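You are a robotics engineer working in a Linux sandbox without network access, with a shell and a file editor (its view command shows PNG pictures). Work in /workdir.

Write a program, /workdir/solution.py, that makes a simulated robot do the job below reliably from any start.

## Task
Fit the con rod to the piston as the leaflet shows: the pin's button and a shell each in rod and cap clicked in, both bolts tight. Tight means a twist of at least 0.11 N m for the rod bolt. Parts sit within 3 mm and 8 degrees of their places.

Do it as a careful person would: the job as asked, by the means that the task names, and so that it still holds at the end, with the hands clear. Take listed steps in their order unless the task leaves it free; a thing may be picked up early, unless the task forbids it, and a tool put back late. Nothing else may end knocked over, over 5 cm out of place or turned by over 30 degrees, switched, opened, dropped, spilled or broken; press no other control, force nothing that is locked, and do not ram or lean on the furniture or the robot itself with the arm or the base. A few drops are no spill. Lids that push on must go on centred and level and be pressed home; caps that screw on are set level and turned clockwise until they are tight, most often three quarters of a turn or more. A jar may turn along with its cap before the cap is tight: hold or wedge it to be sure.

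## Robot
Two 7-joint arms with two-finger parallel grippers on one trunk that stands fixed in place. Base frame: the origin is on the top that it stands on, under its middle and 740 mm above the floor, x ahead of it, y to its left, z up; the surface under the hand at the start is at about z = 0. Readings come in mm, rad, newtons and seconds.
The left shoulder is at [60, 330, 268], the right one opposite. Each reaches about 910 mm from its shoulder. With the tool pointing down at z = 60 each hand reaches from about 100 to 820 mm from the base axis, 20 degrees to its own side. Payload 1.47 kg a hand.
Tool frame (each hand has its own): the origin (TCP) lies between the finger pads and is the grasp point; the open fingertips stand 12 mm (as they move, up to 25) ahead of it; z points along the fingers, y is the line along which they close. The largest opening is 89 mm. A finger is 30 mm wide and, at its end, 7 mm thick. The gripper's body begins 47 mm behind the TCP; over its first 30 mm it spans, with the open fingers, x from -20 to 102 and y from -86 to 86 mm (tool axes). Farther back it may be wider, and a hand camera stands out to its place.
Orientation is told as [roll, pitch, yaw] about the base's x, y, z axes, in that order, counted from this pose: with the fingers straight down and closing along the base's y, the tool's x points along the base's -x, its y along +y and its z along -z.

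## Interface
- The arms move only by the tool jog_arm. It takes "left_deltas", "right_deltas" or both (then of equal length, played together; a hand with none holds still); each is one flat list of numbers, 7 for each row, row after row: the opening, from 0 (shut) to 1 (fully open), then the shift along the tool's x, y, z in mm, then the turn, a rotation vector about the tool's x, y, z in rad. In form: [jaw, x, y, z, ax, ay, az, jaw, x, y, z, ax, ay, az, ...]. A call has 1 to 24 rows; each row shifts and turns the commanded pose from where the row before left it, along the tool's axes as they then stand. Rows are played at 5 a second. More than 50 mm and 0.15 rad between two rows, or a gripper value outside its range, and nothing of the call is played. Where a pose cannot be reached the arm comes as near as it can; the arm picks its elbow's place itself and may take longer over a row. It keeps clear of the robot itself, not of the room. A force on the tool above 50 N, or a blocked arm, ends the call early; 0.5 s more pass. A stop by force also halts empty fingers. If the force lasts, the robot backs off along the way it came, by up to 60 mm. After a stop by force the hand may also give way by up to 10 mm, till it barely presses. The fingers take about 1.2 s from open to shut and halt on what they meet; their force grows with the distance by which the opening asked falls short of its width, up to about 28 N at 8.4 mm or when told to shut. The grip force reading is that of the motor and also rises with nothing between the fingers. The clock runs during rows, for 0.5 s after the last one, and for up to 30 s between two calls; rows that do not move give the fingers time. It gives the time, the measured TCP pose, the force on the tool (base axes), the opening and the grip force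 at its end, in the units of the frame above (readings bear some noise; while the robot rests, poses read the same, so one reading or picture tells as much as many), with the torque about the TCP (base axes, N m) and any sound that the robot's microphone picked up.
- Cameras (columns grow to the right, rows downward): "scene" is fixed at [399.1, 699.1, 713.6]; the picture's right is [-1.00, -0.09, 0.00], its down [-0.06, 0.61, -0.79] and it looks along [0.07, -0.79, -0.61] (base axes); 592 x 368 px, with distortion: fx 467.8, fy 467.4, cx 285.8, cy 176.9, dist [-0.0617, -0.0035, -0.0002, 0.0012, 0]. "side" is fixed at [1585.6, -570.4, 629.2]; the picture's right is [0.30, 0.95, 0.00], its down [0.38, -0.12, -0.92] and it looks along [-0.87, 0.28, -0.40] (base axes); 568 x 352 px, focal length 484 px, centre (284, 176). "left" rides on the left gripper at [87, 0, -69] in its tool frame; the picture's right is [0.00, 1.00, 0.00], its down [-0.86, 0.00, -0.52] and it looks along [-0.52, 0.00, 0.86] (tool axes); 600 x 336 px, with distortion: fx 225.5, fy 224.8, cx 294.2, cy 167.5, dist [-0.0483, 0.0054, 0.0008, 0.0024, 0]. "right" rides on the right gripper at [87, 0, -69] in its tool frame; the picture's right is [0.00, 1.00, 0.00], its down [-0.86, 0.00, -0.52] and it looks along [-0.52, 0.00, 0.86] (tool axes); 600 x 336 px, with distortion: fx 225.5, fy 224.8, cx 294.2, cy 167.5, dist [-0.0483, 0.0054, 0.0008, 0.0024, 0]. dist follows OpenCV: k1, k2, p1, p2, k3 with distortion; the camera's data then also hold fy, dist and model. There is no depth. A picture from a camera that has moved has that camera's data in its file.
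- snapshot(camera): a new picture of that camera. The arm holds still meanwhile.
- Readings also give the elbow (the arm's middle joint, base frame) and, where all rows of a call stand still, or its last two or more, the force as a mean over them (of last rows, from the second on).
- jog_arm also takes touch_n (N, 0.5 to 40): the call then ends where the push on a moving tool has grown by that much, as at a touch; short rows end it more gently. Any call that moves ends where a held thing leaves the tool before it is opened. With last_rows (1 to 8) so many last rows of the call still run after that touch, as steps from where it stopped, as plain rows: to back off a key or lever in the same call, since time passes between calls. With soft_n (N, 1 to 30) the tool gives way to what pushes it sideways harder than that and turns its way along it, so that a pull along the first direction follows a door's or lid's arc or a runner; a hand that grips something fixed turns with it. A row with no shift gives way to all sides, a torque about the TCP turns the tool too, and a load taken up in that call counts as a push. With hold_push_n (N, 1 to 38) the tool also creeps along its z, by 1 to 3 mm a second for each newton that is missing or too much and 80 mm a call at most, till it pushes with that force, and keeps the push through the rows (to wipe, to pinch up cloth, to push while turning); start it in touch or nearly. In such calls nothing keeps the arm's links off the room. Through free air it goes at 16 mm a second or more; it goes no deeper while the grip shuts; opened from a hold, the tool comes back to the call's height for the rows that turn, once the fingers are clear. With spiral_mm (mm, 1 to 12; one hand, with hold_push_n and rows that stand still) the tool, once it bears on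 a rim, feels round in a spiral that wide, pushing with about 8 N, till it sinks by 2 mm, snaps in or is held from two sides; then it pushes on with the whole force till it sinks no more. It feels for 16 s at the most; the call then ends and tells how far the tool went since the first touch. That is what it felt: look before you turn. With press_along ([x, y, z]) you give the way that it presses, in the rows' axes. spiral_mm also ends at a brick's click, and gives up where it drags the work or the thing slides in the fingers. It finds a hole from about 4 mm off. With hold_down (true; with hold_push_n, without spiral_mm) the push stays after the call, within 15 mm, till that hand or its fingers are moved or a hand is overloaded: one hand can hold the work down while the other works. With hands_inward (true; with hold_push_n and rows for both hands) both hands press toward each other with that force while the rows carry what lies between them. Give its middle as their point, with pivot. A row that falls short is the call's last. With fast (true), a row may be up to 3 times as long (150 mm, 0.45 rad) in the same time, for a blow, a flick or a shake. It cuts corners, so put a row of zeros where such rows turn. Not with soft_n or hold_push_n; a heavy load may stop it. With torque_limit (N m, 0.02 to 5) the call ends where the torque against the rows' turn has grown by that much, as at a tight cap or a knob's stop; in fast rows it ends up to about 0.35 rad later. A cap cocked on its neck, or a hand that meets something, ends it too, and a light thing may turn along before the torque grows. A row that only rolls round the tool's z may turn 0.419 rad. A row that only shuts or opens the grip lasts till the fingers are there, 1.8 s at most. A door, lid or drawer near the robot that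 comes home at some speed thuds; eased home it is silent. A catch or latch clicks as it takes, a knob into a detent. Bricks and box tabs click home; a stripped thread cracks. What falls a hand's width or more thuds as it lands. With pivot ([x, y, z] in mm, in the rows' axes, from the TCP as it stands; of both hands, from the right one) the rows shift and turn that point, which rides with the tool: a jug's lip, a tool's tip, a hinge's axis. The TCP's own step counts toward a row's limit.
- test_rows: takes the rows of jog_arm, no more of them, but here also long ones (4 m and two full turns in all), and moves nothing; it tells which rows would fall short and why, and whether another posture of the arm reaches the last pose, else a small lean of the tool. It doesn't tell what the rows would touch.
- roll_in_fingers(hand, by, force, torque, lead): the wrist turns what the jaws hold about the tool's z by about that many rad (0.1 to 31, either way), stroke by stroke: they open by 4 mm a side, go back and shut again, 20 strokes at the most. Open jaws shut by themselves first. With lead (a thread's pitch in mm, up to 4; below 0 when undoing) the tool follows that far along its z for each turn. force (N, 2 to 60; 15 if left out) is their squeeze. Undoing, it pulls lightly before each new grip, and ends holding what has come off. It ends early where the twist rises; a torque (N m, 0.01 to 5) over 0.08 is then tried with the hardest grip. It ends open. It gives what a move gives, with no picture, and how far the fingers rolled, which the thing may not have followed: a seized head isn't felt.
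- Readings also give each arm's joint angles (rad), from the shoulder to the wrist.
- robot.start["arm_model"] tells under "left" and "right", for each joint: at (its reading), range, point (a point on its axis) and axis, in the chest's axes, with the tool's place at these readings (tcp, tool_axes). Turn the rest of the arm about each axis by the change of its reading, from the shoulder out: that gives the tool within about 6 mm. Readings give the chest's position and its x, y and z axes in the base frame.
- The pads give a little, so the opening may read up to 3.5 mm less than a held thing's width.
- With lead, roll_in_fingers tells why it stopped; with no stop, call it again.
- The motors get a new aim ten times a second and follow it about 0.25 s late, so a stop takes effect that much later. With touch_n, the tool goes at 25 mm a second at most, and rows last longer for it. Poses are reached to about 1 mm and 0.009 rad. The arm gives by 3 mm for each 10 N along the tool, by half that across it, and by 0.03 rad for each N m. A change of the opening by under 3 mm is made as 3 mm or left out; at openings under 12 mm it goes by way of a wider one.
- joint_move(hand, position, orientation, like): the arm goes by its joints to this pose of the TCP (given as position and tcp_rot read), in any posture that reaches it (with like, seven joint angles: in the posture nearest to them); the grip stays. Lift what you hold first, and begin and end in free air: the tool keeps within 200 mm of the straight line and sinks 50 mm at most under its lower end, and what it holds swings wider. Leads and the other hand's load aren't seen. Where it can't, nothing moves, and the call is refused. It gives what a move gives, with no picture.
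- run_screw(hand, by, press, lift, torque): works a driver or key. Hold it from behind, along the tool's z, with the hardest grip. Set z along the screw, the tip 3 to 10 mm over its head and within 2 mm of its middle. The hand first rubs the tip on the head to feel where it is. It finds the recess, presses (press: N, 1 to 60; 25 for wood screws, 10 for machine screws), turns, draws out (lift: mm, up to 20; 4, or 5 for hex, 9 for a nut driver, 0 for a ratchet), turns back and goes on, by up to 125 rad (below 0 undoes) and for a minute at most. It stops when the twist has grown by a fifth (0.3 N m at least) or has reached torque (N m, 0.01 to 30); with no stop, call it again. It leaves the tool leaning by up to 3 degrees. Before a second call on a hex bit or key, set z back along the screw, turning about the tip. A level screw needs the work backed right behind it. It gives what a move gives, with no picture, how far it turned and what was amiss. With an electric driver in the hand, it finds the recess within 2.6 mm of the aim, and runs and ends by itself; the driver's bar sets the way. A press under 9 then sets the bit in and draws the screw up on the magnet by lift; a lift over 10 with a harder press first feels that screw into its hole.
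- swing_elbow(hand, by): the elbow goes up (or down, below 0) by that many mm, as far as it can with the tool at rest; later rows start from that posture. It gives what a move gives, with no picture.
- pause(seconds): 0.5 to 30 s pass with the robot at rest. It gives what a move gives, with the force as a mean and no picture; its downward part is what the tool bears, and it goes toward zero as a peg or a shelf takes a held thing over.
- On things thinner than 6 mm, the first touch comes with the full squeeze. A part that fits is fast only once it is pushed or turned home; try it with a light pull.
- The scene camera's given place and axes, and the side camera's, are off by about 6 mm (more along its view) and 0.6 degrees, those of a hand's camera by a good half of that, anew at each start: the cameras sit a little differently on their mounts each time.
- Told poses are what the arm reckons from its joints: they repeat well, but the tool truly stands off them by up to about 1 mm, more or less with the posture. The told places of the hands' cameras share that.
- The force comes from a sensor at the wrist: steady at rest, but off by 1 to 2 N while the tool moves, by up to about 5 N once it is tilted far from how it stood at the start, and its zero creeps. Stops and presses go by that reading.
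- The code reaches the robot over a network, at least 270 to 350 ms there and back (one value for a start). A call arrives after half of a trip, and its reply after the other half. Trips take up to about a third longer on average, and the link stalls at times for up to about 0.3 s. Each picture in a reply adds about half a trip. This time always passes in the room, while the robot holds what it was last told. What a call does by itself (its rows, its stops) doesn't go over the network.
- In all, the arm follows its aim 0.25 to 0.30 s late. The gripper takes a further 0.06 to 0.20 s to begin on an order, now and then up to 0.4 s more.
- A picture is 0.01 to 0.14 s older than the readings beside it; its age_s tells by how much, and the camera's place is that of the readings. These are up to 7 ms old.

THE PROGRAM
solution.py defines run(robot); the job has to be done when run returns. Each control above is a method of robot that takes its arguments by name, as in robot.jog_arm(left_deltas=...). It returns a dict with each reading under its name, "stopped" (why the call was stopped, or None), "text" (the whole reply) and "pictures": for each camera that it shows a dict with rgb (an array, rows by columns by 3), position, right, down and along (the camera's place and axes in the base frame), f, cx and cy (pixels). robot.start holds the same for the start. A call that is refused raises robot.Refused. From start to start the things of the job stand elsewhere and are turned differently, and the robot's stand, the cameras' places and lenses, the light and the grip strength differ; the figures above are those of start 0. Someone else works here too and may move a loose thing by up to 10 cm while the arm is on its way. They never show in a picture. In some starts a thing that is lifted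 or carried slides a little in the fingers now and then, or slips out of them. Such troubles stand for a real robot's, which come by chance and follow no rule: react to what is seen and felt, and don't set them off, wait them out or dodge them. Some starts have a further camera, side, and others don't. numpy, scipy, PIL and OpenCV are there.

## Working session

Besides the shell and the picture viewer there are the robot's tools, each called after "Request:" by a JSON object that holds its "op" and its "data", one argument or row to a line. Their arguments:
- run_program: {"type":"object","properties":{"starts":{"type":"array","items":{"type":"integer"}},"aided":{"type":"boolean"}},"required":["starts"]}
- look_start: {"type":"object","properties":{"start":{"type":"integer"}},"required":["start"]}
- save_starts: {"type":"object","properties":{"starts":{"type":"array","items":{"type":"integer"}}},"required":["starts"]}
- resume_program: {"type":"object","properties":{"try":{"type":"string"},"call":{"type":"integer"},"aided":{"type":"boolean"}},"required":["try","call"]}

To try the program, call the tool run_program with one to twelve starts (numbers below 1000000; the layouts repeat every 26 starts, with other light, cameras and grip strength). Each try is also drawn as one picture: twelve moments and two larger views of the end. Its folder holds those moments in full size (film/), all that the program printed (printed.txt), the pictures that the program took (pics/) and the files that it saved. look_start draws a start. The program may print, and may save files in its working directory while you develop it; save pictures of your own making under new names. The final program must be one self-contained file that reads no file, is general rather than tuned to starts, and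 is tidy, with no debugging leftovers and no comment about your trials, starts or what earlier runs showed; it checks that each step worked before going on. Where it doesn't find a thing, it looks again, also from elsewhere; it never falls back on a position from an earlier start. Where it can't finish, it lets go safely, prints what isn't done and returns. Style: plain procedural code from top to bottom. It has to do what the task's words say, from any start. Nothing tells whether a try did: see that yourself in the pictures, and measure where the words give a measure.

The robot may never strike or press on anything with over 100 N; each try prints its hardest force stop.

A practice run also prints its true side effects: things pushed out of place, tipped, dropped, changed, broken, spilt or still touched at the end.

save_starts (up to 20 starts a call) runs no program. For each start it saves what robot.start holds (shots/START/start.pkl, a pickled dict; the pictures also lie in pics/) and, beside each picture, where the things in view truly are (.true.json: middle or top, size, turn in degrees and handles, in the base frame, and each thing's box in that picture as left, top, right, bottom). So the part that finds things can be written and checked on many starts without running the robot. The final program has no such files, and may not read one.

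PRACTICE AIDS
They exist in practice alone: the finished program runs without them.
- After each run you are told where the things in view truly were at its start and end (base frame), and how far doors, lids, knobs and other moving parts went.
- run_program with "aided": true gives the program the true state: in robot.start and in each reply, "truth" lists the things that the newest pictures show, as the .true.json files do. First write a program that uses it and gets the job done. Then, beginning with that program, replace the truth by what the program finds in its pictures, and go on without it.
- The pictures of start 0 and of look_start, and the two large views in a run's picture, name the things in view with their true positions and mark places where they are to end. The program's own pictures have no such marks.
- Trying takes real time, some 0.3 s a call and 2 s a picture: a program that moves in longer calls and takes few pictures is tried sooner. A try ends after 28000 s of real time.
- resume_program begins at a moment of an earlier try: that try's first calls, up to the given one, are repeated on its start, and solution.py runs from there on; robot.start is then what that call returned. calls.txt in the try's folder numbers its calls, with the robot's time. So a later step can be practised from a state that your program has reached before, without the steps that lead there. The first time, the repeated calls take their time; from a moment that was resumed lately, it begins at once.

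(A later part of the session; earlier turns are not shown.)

```bash
cd /workdir && cat src/40_fit.py src/45_shapes.py
```

```text
# ----------------------------------------------------------------------------------------------
# Shapes, and fitting their edges to pictures. A shape is a set of prisms with points on their edges.
# ----------------------------------------------------------------------------------------------
ALONG_X = frame(R=np.array([[0.0, 0, 1], [1, 0, 0], [0, 1, 0]]))  # for prisms drawn in (y, z)
ALONG_Y = frame(R=np.array([[1.0, 0, 0], [0, 0, -1], [0, 1, 0]]))  # for prisms drawn in (x, z)


def arc(radius, first, last, centre=(0, 0), step=15):
    angles = rad(np.linspace(first, last, int(np.ceil(abs(last - first) / step)) + 1))
    return np.add(centre, radius * np.c_[np.cos(angles), np.sin(angles)])


def circle(radius, centre=(0, 0), step=15):
    return arc(radius, 0, 360, centre, step)[:-1]


def prism(T, low, high, outline, *holes):
    """The outline with its holes, drawn out from low to high along the z axis of T."""
    loops = []
    for loop, sense in [(outline, 1)] + [(hole, -1) for hole in holes]:
        loop = np.array(loop, float)
        area = np.sum(loop[:, 0] * np.roll(loop[:, 1], -1) - loop[:, 1] * np.roll(loop[:, 0], -1))
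        loops.append(loop if area * sense > 0 else loop[::-1])
    return {"T": T, "low": min(low, high), "high": max(low, high), "loops": loops,
            "a": np.concatenate(loops), "b": np.concatenate([np.roll(loop, -1, axis=0) for loop in loops])}


def cuboid(xs, ys, zs):
    return prism(np.eye(4), *zs, [(xs[0], ys[0]), (xs[1], ys[0]), (xs[1], ys[1]), (xs[0], ys[1])])


def tube(low, high, radius, bore=0, centre=(0, 0)):
    return prism(np.eye(4), low, high, circle(radius, centre), *([circle(bore, centre)] if bore else []))


def placed(T, prisms):
    return [{**p, "T": T @ p["T"]} for p in prisms]


def within(p, xy):
    """Which points lie inside the outline of a prism."""
    a, b = p["a"], p["b"]
    spans = (a[:, 1] > xy[:, 1:]) != (b[:, 1] > xy[:, 1:])
    slope = (b[:, 0] - a[:, 0]) / np.where(a[:, 1] == b[:, 1], 1, b[:, 1] - a[:, 1])
    return np.sum(spans & (xy[:, :1] < a[:, 0] + (xy[:, 1:] - a[:, 1]) * slope), axis=1) % 2 == 1


def buried(prisms, points):
    inside = np.zeros(len(points), bool)
    for p in prisms:
        local = apply(inv(p["T"]), points)
        near = (local[:, 2] > p["low"]) & (local[:, 2] < p["high"])
        inside[near] |= within(p, local[near, :2])
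    return inside


def hidden(prisms, points, eye):
    """Which points the prisms hide from an eye."""
    covered = np.zeros(len(points), bool)
    for p in prisms:
        back = inv(p["T"])
        local = apply(back, points)
        ray = apply(back, eye) - local
        ends = np.sort((np.array([p["low"], p["high"]]) - local[:, 2:]) / (ray[:, 2:] + 1e-9), axis=1).clip(0, 1)
        start, end = local[:, :2] + ends[:, :1] * ray[:, :2], local[:, :2] + ends[:, 1:] * ray[:, :2]
        near = (~covered & (ends[:, 0] < ends[:, 1]) & (np.maximum(start, end) > p["a"].min(axis=0)).all(axis=1)
                & (np.minimum(start, end) < p["a"].max(axis=0)).all(axis=1))
        if near.any():
            start, way, side = start[near], (end - start)[near], p["b"] - p["a"]
            dx, dy = p["a"][:, 0] - start[:, :1], p["a"][:, 1] - start[:, 1:]
            cross = way[:, :1] * side[:, 1] - way[:, 1:] * side[:, 0] + 1e-12
            s, t = (dx * side[:, 1] - dy * side[:, 0]) / cross, (dx * way[:, 1:] - dy * way[:, :1]) / cross
            covered[near] = ((s > 0) & (s < 1) & (t >= 0) & (t < 1)).any(axis=1) | within(p, start)
    return covered


def shape(prisms, spacing=1.5):
    """Prisms with points on their edges: each with the edge's direction and the normals of its two faces."""
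    rows = []
    for p in prisms:
        own, length = [], p["high"] - p["low"]
        count = max(1, int(length / spacing))
        levels = p["low"] + (np.arange(count) + 0.5) / count * length
        for loop in p["loops"]:
            sides = np.c_[np.roll(loop, -1, axis=0) - loop, np.zeros(len(loop))]
            ways = unit(sides)
            normals = np.cross(ways, EZ)
            for i, corner in enumerate(loop):
                count = max(1, int(norm(sides[i]) / spacing))
                for level, face in ((p["low"], -EZ), (p["high"], EZ)):
                    own += [[np.r_[corner, level] + sides[i] * (k + 0.5) / count, ways[i], normals[i], face] for k in range(count)]
                own += [[np.r_[corner, level], EZ, normals[i - 1], normals[i]] for level in levels]
        own = np.array(own) @ p["T"][:3, :3].T
        own[:, 0] += p["T"][:3, 3]
        rows.append(own)
    rows = np.concatenate(rows)
    rows = rows[np.random.default_rng(0).permutation(len(rows))]
    sharp = np.sum(rows[:, 2] * rows[:, 3], axis=1) < 0.75
    aside = 0.2 * (rows[:, 2] - rows[:, 3])
    seam = sharp & (buried(prisms, rows[:, 0] + aside) | buried(prisms, rows[:, 0] - aside))
    return {"prisms": prisms, "edges": rows[~seam], "sharp": sharp[~seam]}


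def read_picture(picture, camera):
    """A picture with its camera's pose and lens, ready for fitting."""
    rgb = picture["rgb"].astype(np.float32)
    soft = cv2.GaussianBlur(rgb, (0, 0), 1.0)
    gx, gy = cv2.Sobel(soft, -1, 1, 0, scale=1 / 8), cv2.Sobel(soft, -1, 0, 1, scale=1 / 8)
    xx, xy, yy = (gx * gx).sum(axis=2), (gx * gy).sum(axis=2), (gy * gy).sum(axis=2)
    return {"rgb": rgb, "light": (rgb / 255) ** 2.2, "camera": camera, "slants": np.dstack([xx, xy, yy]) / (xx + yy + 40)[..., None],
            "focal": np.array([picture["f"], picture.get("fy", picture["f"])]), "centre": np.array([picture["cx"], picture["cy"]]),
            "dist": np.array(picture.get("dist", np.zeros(5)))}


def distort(view, xy):
    k1, k2, p1, p2, k3 = view["dist"]
    x, y = xy[..., 0], xy[..., 1]
    r = np.minimum(x * x + y * y, 3.5)
    gain = 1 + r * (k1 + r * (k2 + r * k3))
    return np.stack([x * gain + 2 * p1 * x * y + p2 * (r + 2 * x * x), y * gain + p1 * (r + 2 * y * y) + 2 * p2 * x * y], axis=-1)


def project(view, points):
    """Pixels of points; those behind the camera fall far outside the picture."""
    local = apply(inv(view["camera"]), points)
    xy = np.clip(local[..., :2] / np.maximum(local[..., 2:], 1e-3), -8, 8)
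    return distort(view, xy) * view["focal"] + view["centre"]


def sight(view, pixels, height):
    """Where the rays through pixels meet the level plane at this height."""
    xy = wanted = (np.asarray(pixels, float) - view["centre"]) / view["focal"]
    for _ in range(6):
        xy = xy + wanted - distort(view, xy)
    rays = np.concatenate([xy, np.ones(xy.shape[:-1] + (1,))], axis=-1) @ view["camera"][:3, :3].T
    eye = view["camera"][:3, 3]
    return eye + rays * (height - eye[2]) / np.minimum(rays[..., 2:], -1e-3)


def framed(view, pixels, margin=2):
    return np.all((pixels > margin) & (pixels < np.array(view["rgb"].shape[1::-1]) - 1 - margin), axis=-1)


def sample(image, pixels):
    """Image values at pixels (n x m x 2); zero outside the image."""
    pixels = pixels.astype(np.float32)
    return cv2.remap(image, pixels[..., 0], pixels[..., 1], cv2.INTER_LINEAR)


def silhouette(view, prisms):
    """The pixels that the prisms cover."""
    mask = np.zeros(view["rgb"].shape[:2], np.uint8)
    for p in prisms:
        ends = [np.c_[xy, np.full(len(xy), z)] for xy, z in ((p["a"], p["low"]), (p["b"], p["low"]), (p["b"], p["high"]), (p["a"], p["high"]))]
        points = apply(p["T"], np.stack(ends, axis=1))
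        ahead = apply(inv(view["camera"]), points)[..., 2] > 5
        walls = np.round(project(view, points) * 16).astype(np.int32)
        for wall in walls[ahead.all(axis=1)]:
            cv2.fillConvexPoly(mask, wall, 1, shift=4)
        for end in (0, 3):
            if ahead[:, end].all():
                cv2.fillPoly(mask, np.split(walls[:, end].copy(), np.cumsum([len(loop) for loop in p["loops"]])[:-1]), 1, shift=4)
    return mask


def seen_edges(view, model, T, cover=()):
    """The points on the shape's edges that the view shows, about one in 2 x 2 pixels: places, pixels and normals."""
    eye = apply(inv(T), view["camera"][:3, 3])
    edges = model["edges"]
    facing = np.sum((eye - edges[:, :1]) * edges[:, 2:], axis=2) > 0
    edges = edges[np.where(model["sharp"], facing.any(axis=1), facing[:, 0] != facing[:, 1])]
    pixels = project(view, apply(T, edges[:, 0]))
    inside = framed(view, pixels, 4)
    edges, pixels = edges[inside], pixels[inside]
    lifted = edges[:, 0] + 0.15 * unit(edges[:, 2] + edges[:, 3])
    free = ~hidden(model["prisms"] + placed(inv(T), cover), lifted, eye)
    edges, pixels = edges[free], pixels[free]
    first = np.unique((pixels // 2) @ [1, 1000], return_index=True)[1]
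    edges, pixels = edges[first], pixels[first]
    points = apply(T, edges[:, 0])
    way = unit(project(view, points + 0.1 * edges[:, 1] @ T[:3, :3].T) - pixels)
    return points, pixels, way[:, ::-1] * [1, -1]


def edge_offsets(view, pixels, normals, reach):
    """How far along each normal the picture's nearest edge lies, and how clear it is (0 to 1)."""
    steps = np.arange(-reach - 1.5, reach + 1.51, 0.5)
    line = pixels[:, None] + steps[:, None] * normals[:, None]
    aside = normals[:, None, ::-1] * [1, -1]
    profile = sum(sample(view["light"], line + s * aside) for s in (-1, 0, 1)) / 3
    profile = profile * 116 / (profile.mean(axis=(1, 2), keepdims=True) + 0.004) ** 0.545
    slope = norm(profile[:, 4:] + profile[:, 3:-1] - profile[:, 1:-3] - profile[:, :-4], axis=2) / 3
    before, middle, after, steps = slope[:, :-2], slope[:, 1:-1], slope[:, 2:], steps[3:-3]
    clear = np.where((middle >= before) & (middle > after), middle ** 2 / (middle ** 2 + 100), 0)
    best = np.arange(len(pixels)), np.argmax(np.sqrt(middle) * clear * np.exp(-(steps / reach) ** 2), axis=1)
    fine = 0.25 * (before[best] - after[best]) / np.minimum(before[best] - 2 * middle[best] + after[best], -1e-6)
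    return steps[best[1]] + fine.clip(-0.3, 0.3), clear[best]


def freedoms(pivot, R, shifts, turns):
    """The ways that a pose may be off: along the axes of R and about them through a pivot, by about so many mm and degrees.

    Each is a row with the shift at the base's origin and the turn."""
    ways = np.zeros((6, 6))
    ways[:3, :3], ways[3:, 3:] = R.T * np.array(shifts)[:, None], R.T * rad(turns)[:, None]
    ways[3:, :3] = np.cross(pivot, ways[3:, 3:])
    return ways[np.r_[shifts, turns] > 0]


def displaced(T, move):
    pivot = T[:3, 3]
    half = rot(move[3:] / 2)
    return frame(pivot + half @ (move[:3] + np.cross(move[3:], pivot)), half @ half @ T[:3, :3])


def align(sights, search):
    """Finds by how much of each way the shapes have to move to lie on the pictures' edges.

    A sight is a view, a shape, its pose, its ways, and prisms that stand in front of it.
    Gives the amounts, and the share of the shapes' edges that were found."""
    count = len(sights[0][3])
    amount = np.zeros(count)
    for spread, reach in ([(1.0, 0), (0.3, 0)] if search else []) + [(0, 2.5), (0, 2.0), (0, 1.5), (0, None)]:
        seen = []
        for view, model, T, ways, cover in sights:
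            points, pixels, normals = seen_edges(view, model, displaced(T, amount @ ways), cover)
            if len(points):
                speed = ways[:, :3] + np.cross(ways[:, 3:], points[:, None])
                seen.append((view, pixels, normals, (project(view, points[:, None] + 0.01 * speed) - pixels[:, None]) * 100))
        if sum(len(s[1]) for s in seen) < 8:
            return amount, 0.0
        if spread:
            tries = RANDOM.normal(size=(int(1500 * spread), count)) * spread
            tries[0] = 0
            worth = []
            for view, pixels, normals, motion in seen:
                some = slice(None, None, len(pixels) // 200 + 1)
                x, y = normals[some].T
                slants = sample(view["slants"], pixels[some] + np.tensordot(tries, motion[some], (1, 1)))
                worth.append(np.sum(slants * np.c_[x * x - 0.4 * y * y, 2.8 * x * y, y * y - 0.4 * x * x].astype(np.float32), axis=2))
            amount = amount + tries[np.argmax(np.hstack(worth).mean(axis=1) - 0.006 * np.sum((amount + tries) ** 2, axis=1))]
            continue
        offset, clear = np.hstack([edge_offsets(view, pixels, normals, reach or 1.5) for view, pixels, normals, _ in seen])
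        if reach is None:
            return amount, float(np.mean(clear * np.exp(-(offset / 0.9) ** 2)))
        J = np.concatenate([np.sum(motion * normals[:, None], axis=2) for _, _, normals, motion in seen])
        trust = clear * np.concatenate([np.full(len(s[1]), min(1.0, 150 / len(s[1]))) for s in seen])
        step = np.zeros(count)
        for _ in range(4):
            weight = trust / (1 + ((offset - J @ step) / (0.3 * reach)) ** 2)
            step = np.linalg.solve(J.T @ (J * weight[:, None]) + np.eye(count), J.T @ (weight * offset) - amount)
        amount = amount + step


def fit(views, model, T, ways, cover=(), search=True):
    """The pose near T at which a shape fits these hand views best, and how well it does."""
    amount, quality = align([(view, model, T, ways, view["gripper"] + list(cover)) for view in views], search)
    return displaced(T, amount @ ways), quality


# ----------------------------------------------------------------------------------------------
# The things of the job. Rod, cap and shells have their origin in the middle of the big end, with
# x through the bolts and z as they stand when fitted; round parts have z along their axis.
# The fixture's x runs through its posts and its y along the piston's bore, the way the pin goes in.
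# ----------------------------------------------------------------------------------------------
BORE_HEIGHT, SPLIT_HEIGHT, BOLT_SPAN, CAP_HEIGHT = 54.0, 194.0, 34.0, 34.0
SIDES = (-1, 1)
HALF_TURN, UPSIDE_DOWN = turn(EZ, np.pi), turn(EX, np.pi)
ON_SIDE = turn(EX, np.pi / 2)


def half_ring(outer, inner, half_width, side):
    return prism(ALONG_Y, -half_width, half_width, np.r_[arc(outer, 0, 180 * side, step=10), arc(inner, 180 * side, 0, step=10)])


def finger_prisms(gap):
    y, z = gap / 2, tip(gap)
    return [part for s in SIDES for part in (cuboid((-14.6, 14.6), (s * y, s * (y + 2)), (z - 38.1, z - 0.8)),
                                             cuboid((-16.1, 16.1), (s * (y + 2), s * (y + 6.9)), (z - 38.3, z)),
                                             cuboid((-7.9, 7.9), (s * (y + 6.9), s * (y + 14)), (z - 58, z - 11.2)))]


def knuckle_prisms(gap):
    y, z = gap / 2 + 11, tip(gap) - 48
    return [prism(ALONG_X, -16, 16, [(s * (y - 12), z + 4), (s * (y - 5), z + 10), (s * (y + 7), z + 10), (s * (y + 50), z - 25),
                                     (s * 50, -75), (0, -75), (0, -45)]) for s in SIDES]


def fixture_prisms():
    found = [cuboid((-95.2, 95.2), (-56.3, 56.3), (0, 9.7)), tube(9.7, 21.6, 50, 42.5)]
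    for s in SIDES:
        found += [tube(9.7, 11.8, 7.9, 0, (s * 82, t * 43)) for t in SIDES]
        found += [cuboid((s * 56.8, s * 70.7), (-15.8, 15.8), (9.7, 170.6)), cuboid((s * 29.6, s * 56.8), (-15.8, 15.8), (163.1, 170.6)),
                  cuboid((s * 46.9, s * 72), (-16, 16), (170.6, 184.6))]
        found += [cuboid((s * 34, s * 42.8), (t * 12.6, t * 16), (170.6, 184.6)) for t in SIDES]
    return found


def piston_prisms():
    bosses = [prism(ALONG_Y, s * 13, s * 33.3, circle(18, (0, BORE_HEIGHT)), circle(12.6, (0, BORE_HEIGHT))) for s in SIDES]
    skirts = [prism(np.eye(4), 34, 78, np.r_[arc(42, a - 50, a + 50, step=10), arc(38, a + 50, a - 50, step=10)]) for a in (0, 180)]
    return [tube(12, 34, 42), *bosses, *skirts, prism(ALONG_Y, -41, -33.3, circle(12, (0, BORE_HEIGHT)))]


def rod_prisms():
    found = [half_ring(32.5, 25.4, 12, -1), prism(ALONG_Y, -11, 11, circle(17.5, (0, -140)), circle(12.6, (0, -140))),
             prism(ALONG_Y, -3, 3, [(-11.2, -30), (11.2, -30), (6.1, -125), (-6.1, -125)])]
    for s in SIDES:
        found += [tube(-22, -6, 8.3, 4, (s * BOLT_SPAN, 0)), tube(-6, 0, 8.3, 6.6, (s * BOLT_SPAN, 0)),
                  prism(ALONG_Y, -7, 7, [(s * 15.5, -28), (s * 11.2, -28), (s * 6.1, -128), (s * 10.4, -128)])]
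    return found


def cap_prisms():
    return [half_ring(32.5, 25.4, 12, 1)] + [tube(low, high, 8.3, bore, (s * BOLT_SPAN, 0))
                                             for s in SIDES for low, high, bore in ((0, 10, 6.7), (10, CAP_HEIGHT, 4.3))]


def leaflet_prisms():
    board = prism(ALONG_X, -210, 210, [(-96, 0), (-94, 0), (96, 264), (94, 265)])
    return [board, cuboid((-210, 210), (-96, 96), (0, 2)), prism(ALONG_X, -110, 110, [(-94, 0), (96, 0), (96, 264)])]


SHELL = [half_ring(25.1, 22.5, 11, -1)]
PRISMS = {"fixture": fixture_prisms(), "piston": piston_prisms(), "rod": rod_prisms(), "cap": cap_prisms(),
          "lined cap": cap_prisms() + placed(UPSIDE_DOWN, SHELL), "copper shell": SHELL, "bright shell": SHELL,
          "pin": [tube(-31.3, 31.3, 11.9, 6.3)], "button": [tube(0, 12, 5.5), tube(12, 20, 11.9)], "dowel": [tube(-8, 8, 6, 4)],
          "bolt": [tube(-47.7, 0, 3.8), tube(0, 2, 8.2), tube(2, 13.8, 7.6)], "leaflet": leaflet_prisms()}
SHAPES = {kind: shape(prisms, {"fixture": 2.0, "leaflet": 6.0}.get(kind, 0.8)) for kind, prisms in PRISMS.items()}

# How each part can lie on the bench: its pose, the turn about the vertical after which it looks the same (0 if round),
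# and how much less likely that is than the way it is laid out.
SHELL_RESTS = [(shift(z=25.1), 180, 0), (shift(z=11) @ ON_SIDE, 360, 1), (UPSIDE_DOWN, 180, 1)]
CAP_RESTS = [(shift(z=CAP_HEIGHT) @ UPSIDE_DOWN, 180, 0), (shift(z=12) @ ON_SIDE, 360, 1), (np.eye(4), 180, 1)]
RESTS = {"rod": [(shift(z=12) @ ON_SIDE @ shift(z=79), 360, 0)],
         "pin": [(shift(z=26) @ ON_SIDE, 180, 0), (shift(z=12) @ ON_SIDE, 180, 0), (shift(z=31.5), 0, 1)],
         "button": [(np.eye(4), 0, 0), (shift(z=20) @ UPSIDE_DOWN, 0, 0.3), (shift(z=9.5) @ turn(EX, rad(57)) @ shift(z=-10), 360, 0.3),
                    (shift(z=12) @ ON_SIDE @ shift(z=-12), 360, 1)],
         "dowel": [(shift(z=8), 0, 0), (shift(z=6) @ ON_SIDE, 180, 1)],
         "copper shell": SHELL_RESTS, "bright shell": SHELL_RESTS, "cap": CAP_RESTS, "lined cap": CAP_RESTS,
         "bolt": [(shift(z=6.4) @ turn(EX, rad(85)) @ shift(z=17), 360, 0)]}
MIDDLE = {kind: (SHAPES[kind]["edges"][:, 0].min(axis=0) + SHAPES[kind]["edges"][:, 0].max(axis=0)) / 2 for kind in RESTS}
# How red each part looks and how bright beside the mat, as logarithms.
TINTS = {"rod": (0, -0.3), "cap": (0, -0.4), "lined cap": (0, -0.25), "pin": (0, 0.15), "button": (0, 0.4), "dowel": (-0.12, -0.45),
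         "copper shell": (0.38, -0.3), "bright shell": (0, 0.05), "bolt": (-0.1, -0.8)}
```

```bash
cd /workdir && cat src/55_look.py src/57_find.py
```

```text
# ----------------------------------------------------------------------------------------------
# Taking pictures and finding the fixture
# ----------------------------------------------------------------------------------------------
BENCH_LOW, BENCH_HIGH = np.array([-660.0, -248.0]), np.array([600.0, 500.0])  # in the fixture's frame


def told_camera(picture):
    return frame(picture["position"], axes(picture["along"], picture["down"]))


def gripper_prisms(hand):
    gap = reading(hand, "finger_gap")
    return placed(pose(hand), finger_prisms(gap) + knuckle_prisms(gap))


def hand_view(hand, picture):
    view = read_picture(picture, pose(hand) @ S["mount"][hand])
    gap = reading(hand, "finger_gap")
    gripper = gripper_prisms(hand) + gripper_prisms(OTHER[hand]) * (gap_between(*map(pose, HANDS))[0] < 200)
    view.update(hand=hand, tool=pose(hand), gap=gap, gripper=gripper, arms=np.concatenate([whole_arm(OTHER[hand]), whole_arm(hand)[:12]]))
    return view


def look(hand):
    return hand_view(hand, S["robot"].snapshot(camera=hand)["pictures"][hand])


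def mount_ways(view, shifts, turns):
    return freedoms(view["camera"][:3, 3], view["tool"][:3, :3], (shifts,) * 3, (turns,) * 3)


def finger_sight(view, ways):
    return view, shape(finger_prisms(view["gap"]), 0.8), view["tool"], ways, placed(view["tool"], knuckle_prisms(view["gap"]))


def correct_mount(views, move):
    """Corrects a hand's camera by the move that its first view took for the things that it shows."""
    view = views[0]
    S["mount"][view["hand"]] = mount = inv(displaced(view["tool"], move)) @ view["camera"]
    for view in views:
        view["camera"] = view["tool"] @ mount


def calibrate_on_fingers(views):
    """Finds how a hand's camera sits on its mount from pictures of the hand's own fingers."""
    sights = [finger_sight(view, mount_ways(view, 4, 0.4)) for view in views]
    amount, _ = max((align(sights, True) for _ in range(5)), key=lambda found: found[1])
    correct_mount(views, amount @ sights[0][3])


def calibrate_on_fixture(views, F):
    """Fits the fixture's pose and both cameras' mounts together, and tells how well they fit."""
    for search in (True, False, False):
        if search:
            F = fit(views, SHAPES["fixture"], F, freedoms(F[:3, 3], np.eye(3), (6, 6, 0), (0, 0, 1.5)), placed(F, PRISMS["piston"]))[0]
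        own = np.zeros((15, 6))
        own[12:] = freedoms(F[:3, 3], np.eye(3), (3, 3, 0), (0, 0, 0.5))
        sights, firsts = [], {}
        for view in views:
            ways = np.zeros((15, 6))
            ways[6 * HANDS.index(view["hand"]):][:6] = mount_ways(view, 1.5, 0.4)
            firsts.setdefault(view["hand"], ways)
            sights += [finger_sight(view, ways), (view, SHAPES["fixture"], F, ways + own, view["gripper"] + placed(F, PRISMS["piston"]))]
        amount, quality = align(sights, False)
        F = displaced(F, amount @ own)
        for hand, ways in firsts.items():
            correct_mount([view for view in views if view["hand"] == hand], amount @ ways)
    return F, quality


def colours(view):
    """Where a picture is blue, and how green and how bright it is (as logarithms)."""
    r, g, b = np.moveaxis(cv2.GaussianBlur(view["rgb"], (0, 0), 0.7) + 4, 2, 0)
    return (b > 1.1 * g + 2) & (g > 1.08 * r + 3), np.log(g / r), np.log(r + g + b)


def best_place(evidence, marks, angles):
    """The pose on the bench at which the marks (x, y, z, layer) gather the most evidence, and how much.

    Evidence is a list of views, each with its layers: pictures of what speaks for a mark and against it."""
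    step, pad, size = 6.0, 75, (150, 290)
    grid = np.stack(np.meshgrid(np.arange(-pad, size[0] + pad), np.arange(-pad, size[1] + pad) - size[1] // 2, indexing="ij"), axis=2) * step
    votes = {(z, layer): sum(sample(layers[layer], project(view, np.dstack([grid, np.full(grid.shape[:2], z)]))) for view, layers in evidence)
             for z, layer in {mark[2:] for mark in marks}}
    found = []
    for angle in angles:
        cells = pad + np.round(apply(turn(EZ, angle), np.array(marks)[:, :3]) / step).astype(int)
        score = sum(votes[mark[2:]][i:i + size[0], j:j + size[1]] for mark, (i, j, _) in zip(marks, cells))
        i, j = np.unravel_index(score.argmax(), score.shape)
        found.append((shift(*grid[pad + i, pad + j]) @ turn(EZ, angle), score[i, j] / len(marks)))
    return max(found, key=lambda entry: entry[1])


def rough_fixture(views):
    """The fixture's pose from where the pictures show the blue of its posts and holders."""
    marks = [(s * x, 0, z, 0) for s in SIDES for x, z in ((64, 60), (64, 100), (64, 140), (64, 175), (45, 175))]
    marks += [(0, s * 48, 15, 0) for s in SIDES] + [(x, 45, 5, 0) for x in (190, 250, 310, -420, -355, -290)]
    away = [cv2.distanceTransform((~colours(view)[0]).astype(np.uint8), cv2.DIST_L2, 3) for view in views]
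    return best_place([(view, [np.exp(-(np.minimum(d, 30) / 6) ** 2) - 0.35]) for view, d in zip(views, away)], marks, rad(np.arange(0, 360, 2)))


def view_options(target, distance, slants=(0, 25, 45), azimuths=np.arange(0, 360, 45)):
    """Tool poses from which a hand's camera looks at a point."""
    found = []
    for slant in rad(slants):
        for azimuth in rad(azimuths):
            ahead = np.sin(slant) * heading(azimuth) - np.cos(slant) * EZ
            down = np.cos(slant) * heading(azimuth) + np.sin(slant) * EZ
            for side in SIDES if slant else (1,):
                T = frame(target - distance * ahead, axes(ahead, side * down)) @ inv(S["told mount"]["right"])
                room, height = tool_room([T], gripper_balls(FULL_GAP))
                if min(room[0] - 15, height[0] - S["unknown height"] - 15) > 0:
                    found.append({"poses": [T], "cost": 2.5 * abs(slant - rad(slants[0])) + max(1 - room[0] / 60, 0)})
    return found


def view_from(option):
    hand = take_up(option)
    if reading(hand, "finger_gap") < FULL_GAP - 4:
        set_gap(hand, FULL_GAP)
    return look(hand)


def tour(targets, height):
    """Views of these points from above, as far as they can be reached."""
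    options = [cheapest(view_options(target, height) + view_options(target, height + 120, (40, 55))) for target in targets]
    views = []
    for option in sorted(filter(None, options), key=lambda o: o["hand"]):
        option = cheapest([option], [option["hand"]])
        try:
            views.append(view_from(option))
        except Trouble as trouble:
            print("a view is left out:", trouble)
    return views


def set_fixture(F):
    S["F"] = F
    S["obstacles"].update(bench_obstacles(F))


# ----------------------------------------------------------------------------------------------
# Finding the loose parts
# ----------------------------------------------------------------------------------------------
def solid_prisms(solid):
    """An obstacle as prisms, in slices so that it still shows where it reaches behind a camera."""
    T, half, radius = solid
    levels = np.linspace(-half[2], half[2], int(half[2] / 25) + 2)
    return placed(T, [tube(*zs, radius) if radius else cuboid(*zip(-half[:2], half[:2]), zs) for zs in zip(levels, levels[1:])])


def standing(skip=()):
    """Prisms of all that stands on the bench for good, or has been fitted, and can hide a part."""
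    found = [p for name in (*robot_obstacles(), "cartons") for solid in S["obstacles"][name] for p in solid_prisms(solid)]
    return found + [p for name, (kind, T) in S["fitted"].items() if name not in skip for p in placed(T, PRISMS[kind])]


def arm_mask(view):
    mask = silhouette(view, view["gripper"])
    depth = apply(inv(view["camera"]), view["arms"][:, :3])[:, 2]
    for ball in view["arms"][depth > view["arms"][:, 3]]:
        across = axes(ball[:3] - view["camera"][:3, 3], EY + 0.3 * EX)[:, :2]
        cv2.fillConvexPoly(mask, np.round(project(view, ball[:3] + circle(ball[3] + 4) @ across.T)).astype(np.int32), 1)
    return mask


def read_bench(view):
    """Adds to a view which pixels show free bench top, and how much each differs from the mat (0 to 1)."""
    blue, green, bright = colours(view)
    rows, columns = green.shape
    pixels = np.stack(np.meshgrid(np.arange(0, columns, 4), np.arange(0, rows, 4)), axis=2) + 1.5
    spots = apply(inv(S["F"]), sight(view, pixels, 0))[..., :2]
    bench = np.all((spots > BENCH_LOW) & (spots < BENCH_HIGH), axis=2).astype(np.uint8)
    covered = cv2.dilate(arm_mask(view) | silhouette(view, standing()), np.ones((5, 5), np.uint8))
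    free = (cv2.resize(bench, None, fx=4, fy=4, interpolation=cv2.INTER_NEAREST)[:rows, :columns] > 0) & (covered == 0)
    mat = free & ~blue & (green > 0.6 * np.median(green[free])) if free.any() else free
    usual = []
    for layer in (green, bright):
        small = [cv2.resize((mat * a).astype(np.float32), None, fx=0.25, fy=0.25, interpolation=cv2.INTER_AREA) for a in (layer, 1)]
        total, share = (cv2.GaussianBlur(a, (0, 0), 3.5) + 0.01 * cv2.GaussianBlur(a, (0, 0), 15) + 1e-5 * a.mean() for a in small)
        usual.append(cv2.resize(total / np.maximum(share, 1e-12), (columns, rows)))
    greyer = np.clip(((usual[0] - green) / np.maximum(usual[0], 0.15) - 0.25) / 0.5, 0, 1)
    lit = np.clip((np.abs(bright - usual[1]) - 0.2) / 0.5, 0, 1)
    view.update(free=free.astype(np.float32), green=green, shade=bright - usual[1], foreign=((1 - (1 - greyer) * (1 - lit)) * free * ~blue).astype(np.float32))
    return view


def find_leaflet(views):
    """The leaflet's pose, from a pale board that has the green mat before it and beside it, and how well that fits."""
    evidence = []
    for view in map(read_bench, views):
        usual = np.percentile(view["green"][view["free"] > 0], 75) if view["free"].any() else 1.0
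        mat = np.clip(view["green"] / usual * 4 - 1.5, 0, 1).astype(np.float32)
        evidence.append((view, [(1 - mat) * view["free"] - 2 * mat, (2 * mat - 1) * view["free"]]))
    marks = [(x, -95 + 0.72 * z, z, 0) for x in (-200, -100, 0, 100, 200) for z in (10, 80, 160, 250)]
    marks += [(x, -108, 0, 1) for x in np.arange(-200, 201, 40)] + [(s * 222, y, 0, 1) for s in SIDES for y in (-100, -80)]
    ahead = np.arctan2(S["F"][1, 0], S["F"][0, 0])
    T, score = best_place(evidence, marks, ahead + rad(np.arange(-50, 51, 2)))
    return fit(views, SHAPES["leaflet"], T, freedoms(T[:3, 3], np.eye(3), (5, 5, 0), (0, 0, 1.2)))[0], score


def surface_points(kind):
    """Points spread over a part's surface, in its own frame."""
    found = []
    for p in PRISMS[kind]:
        grid = np.stack(np.meshgrid(*[np.arange(a + 0.7, b, 1.5) for a, b in zip(p["a"].min(axis=0), p["a"].max(axis=0))]), axis=2).reshape(-1, 2)
        grid = grid[within(p, grid)]
        levels = np.linspace(p["low"] + 0.5, p["high"] - 0.5, int((p["high"] - p["low"]) / 1.5) + 1)
        found.append(apply(p["T"], np.c_[np.tile(grid, (len(levels), 1)), np.repeat(levels, len(grid))]))
    found = np.concatenate(found)
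    return found[RANDOM.permutation(len(found))[:2500]]


POINTS = {kind: surface_points(kind) for kind in RESTS}
SIZE = {kind: norm(POINTS[kind] - MIDDLE[kind], axis=1).max() for kind in RESTS}


def stencil(view, kind, T, scale):
    """A part's outline in a view shrunk by scale, with a band round it, and the pixel of its first corner."""
    pixels = (project(view, apply(T, POINTS[kind])) + 0.5) / scale - 0.5
    corner = np.floor(pixels.min(axis=0)).astype(int) - 4
    cells = np.round(pixels - corner).astype(int)
    inside = np.zeros(cells.max(axis=0)[::-1] + 5, np.uint8)
    inside[cells[:, 1], cells[:, 0]] = 1
    inside = cv2.morphologyEx(inside, cv2.MORPH_CLOSE, np.ones((3, 3), np.uint8))
    return inside.astype(np.float32), (cv2.dilate(inside, np.ones((7, 7), np.uint8)) - inside).astype(np.float32), corner


def cut(image, first, size):
    return sample(image, np.stack(np.meshgrid(np.arange(size[0]), np.arange(size[1])), axis=2) + first)


def guesses(view, wanted, near=None, radius=0.0):
    """Poses at which parts of the wanted kinds and rests would explain a patch that differs from the mat."""
    labels, _ = ndimage.label(ndimage.binary_closing(view["foreign"] > 0.5, iterations=2))
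    found = []
    for number, box in enumerate(ndimage.find_objects(labels), 1):
        pixels = np.argwhere(labels[box] == number)[:, ::-1] + [box[1].start, box[0].start]
        spot = sight(view, pixels.mean(axis=0), 12)
        ray = spot - view["camera"][:3, 3]
        grain = (ray @ view["camera"][:3, 2]) / view["focal"][0]
        if grain > 2.6 or -ray[2] < 0.45 * norm(ray) or (near is not None and norm((spot - near)[:2]) > radius + 40):
            continue
        scale = max(1.0, 1.5 / grain)
        shrunk = [cv2.resize(view[name], None, fx=1 / scale, fy=1 / scale, interpolation=cv2.INTER_AREA) for name in ("foreign", "free")]
        low, high = pixels.min(axis=0) / scale, pixels.max(axis=0) / scale
        for kind, rest in wanted:
            lying, period, rarity = RESTS[kind][rest]
            span = 1.3 * SIZE[kind] / grain / scale + 8
            first = np.minimum(low - span, high - 1.7 * span).astype(int)
            seen, known = (cut(image, first, np.maximum(high + span, low + 1.7 * span) - first) for image in shrunk)
            tries = []
            for angle in rad(np.arange(0, period or 1, 10 if SIZE[kind] > 28 else 15)):
                T = turn(EZ, angle) @ lying
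                T = moved(T, (spot - apply(T, MIDDLE[kind])) * [1, 1, 0])
                inside, band, corner = stencil(view, kind, T, scale)
                if not 0.2 < len(pixels) / scale ** 2 / inside.sum() < (60 if rarity < 1 else 3) or np.any(np.greater(inside.shape, seen.shape)):
                    break
                hit, spill, shown = (cv2.matchTemplate(a, b, cv2.TM_CCORR) for a, b in ((seen, inside), (seen, band), (known, inside)))
                overlap = hit / (0.7 * shown + 0.3 * inside.sum() + spill)
                row, column = np.unravel_index(overlap.argmax(), overlap.shape)
                middle = apply(T, MIDDLE[kind])
                there = sight(view, project(view, middle) + (first + [column, row] - corner) * scale, middle[2])
                tries.append({"overlap": overlap[row, column], "kind": kind, "rest": rest, "T": moved(T, there - middle)})
            found += sorted(tries, key=lambda guess: -guess["overlap"])[:1]
    return [guess for guess in found if guess["overlap"] > 0.3]


def centre(part):
    return apply(part["T"], MIDDLE[part["kind"]])


def looks(views, part):
    """How well a part covers what differs from the mat, how much of it is seen, and how red and how bright it is."""
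    sums = np.zeros(5)
    for view in views:
        if framed(view, project(view, centre(part)), 0):
            scale = max(1.0, 250 / norm(centre(part) - view["camera"][:3, 3]))
            inside, band, corner = stencil(view, part["kind"], part["T"], scale)
            area = (np.stack(np.meshgrid(*[np.arange(n) for n in inside.shape[::-1]]), axis=2) + corner + 0.5) * scale - 0.5
            foreign, free, green, shade = (sample(view[name], area) for name in ("foreign", "free", "green", "shade"))
            hit = foreign * inside
            sums += np.array([hit.sum(), (free * inside).sum(), (foreign * band).sum(), (hit * green).sum(), (hit * shade).sum()]) * scale ** 2
    hit, shown, spill, green, shade = sums
    return hit / (shown + spill + 5), shown, -green / (hit + 1), shade / (hit + 1)


def judge(views, part):
    """The part fitted to the views that show it, with a score from 0 to 1; None if they show too little of it."""
    views = [view for view in views if framed(view, project(view, centre(part)), -10)]
    if looks(views, part)[1] < 25:
        return None
    model = SHAPES[part["kind"]]
    level = fit(views, model, part["T"], freedoms(centre(part), np.eye(3), (2, 2, 0.7), (0, 0, 5)))
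    leaning = fit(views, model, level[0], freedoms(centre(part), np.eye(3), (1, 1, 1.5), (5, 5, 3)))
    T, quality = leaning if leaning[1] > level[1] + 0.05 else level
    return {**part, "T": T, "score": quality * likeness(views, {**part, "T": T})}


def likeness(views, part):
    overlap, shown, red, shade = looks(views, part)
    usual_red, usual_shade = TINTS[part["kind"]]
    tint = np.exp(-((red - usual_red) / 0.25) ** 2 - ((shade - usual_shade) / 0.7) ** 2)
    return overlap * tint * shown / (shown + 25) * (1 - 0.15 * RESTS[part["kind"]][part["rest"]][2])


def touching(a, b):
    if norm(centre(a) - centre(b)) > SIZE[a["kind"]] + SIZE[b["kind"]]:
        return False
    gaps = cdist(*[apply(part["T"], POINTS[part["kind"]][:400])[:, :2] for part in (a, b)])
    return max(np.mean(gaps.min(axis=0) < 3), np.mean(gaps.min(axis=1) < 3)) > 0.25


def boxes(kind, T):
    return [block(T @ p["T"], (*p["a"].min(axis=0), p["low"]), (*p["a"].max(axis=0), p["high"])) for p in PRISMS[kind]]


def set_loose(parts):
    S["loose"] = [{**part, "name": f"loose {number}"} for number, part in enumerate(parts)]
    S["obstacles"] = {name: solids for name, solids in S["obstacles"].items() if not name.startswith("loose")}
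    S["obstacles"].update({part["name"]: boxes(part["kind"], part["T"]) for part in S["loose"]})


def review(views, near=None, radius=0.0):
    """Brings the list of loose parts up to date with these views, near a point or all over the bench."""
    views = [read_bench(view) for view in views]
    wanted = [(kind, rest) for kind in set(S["to fit"]) for rest, (_, _, rarity) in enumerate(RESTS[kind]) if rarity < 1 or kind in S["dropped"]]
    fresh = []
    for guess in sorted((g for view in views for g in guesses(view, wanted, near, radius)), key=lambda g: -g["overlap"]):
        if not any((g["kind"], g["rest"]) == (guess["kind"], guess["rest"]) and norm(centre(g) - centre(guess)) < 6 for g in fresh):
            fresh.append(guess)
    found, kept = [], []
    for part in S["loose"]:
        close = near is not None and norm((centre(part) - near)[:2]) < radius
        found.append(close and judge(views, part) or {**part, "score": min(part["score"], 0.25)})
    for like, guess in sorted(((likeness(views, guess), guess) for guess in fresh), key=lambda entry: -entry[0]):
        if like > 0.22 and not any(part["score"] > 0.7 * like and touching(part, guess) for part in found):
            found += filter(None, [judge(views, guess)])
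    for part in sorted(found, key=lambda p: -p["score"] * SIZE[p["kind"]] ** 0.25):
        same = sum(other["kind"] == part["kind"] for other in kept)
        if part["score"] > 0.1 and same < S["to fit"].count(part["kind"]) and not any(touching(part, other) for other in kept):
            kept.append(part)
    set_loose(kept)
```

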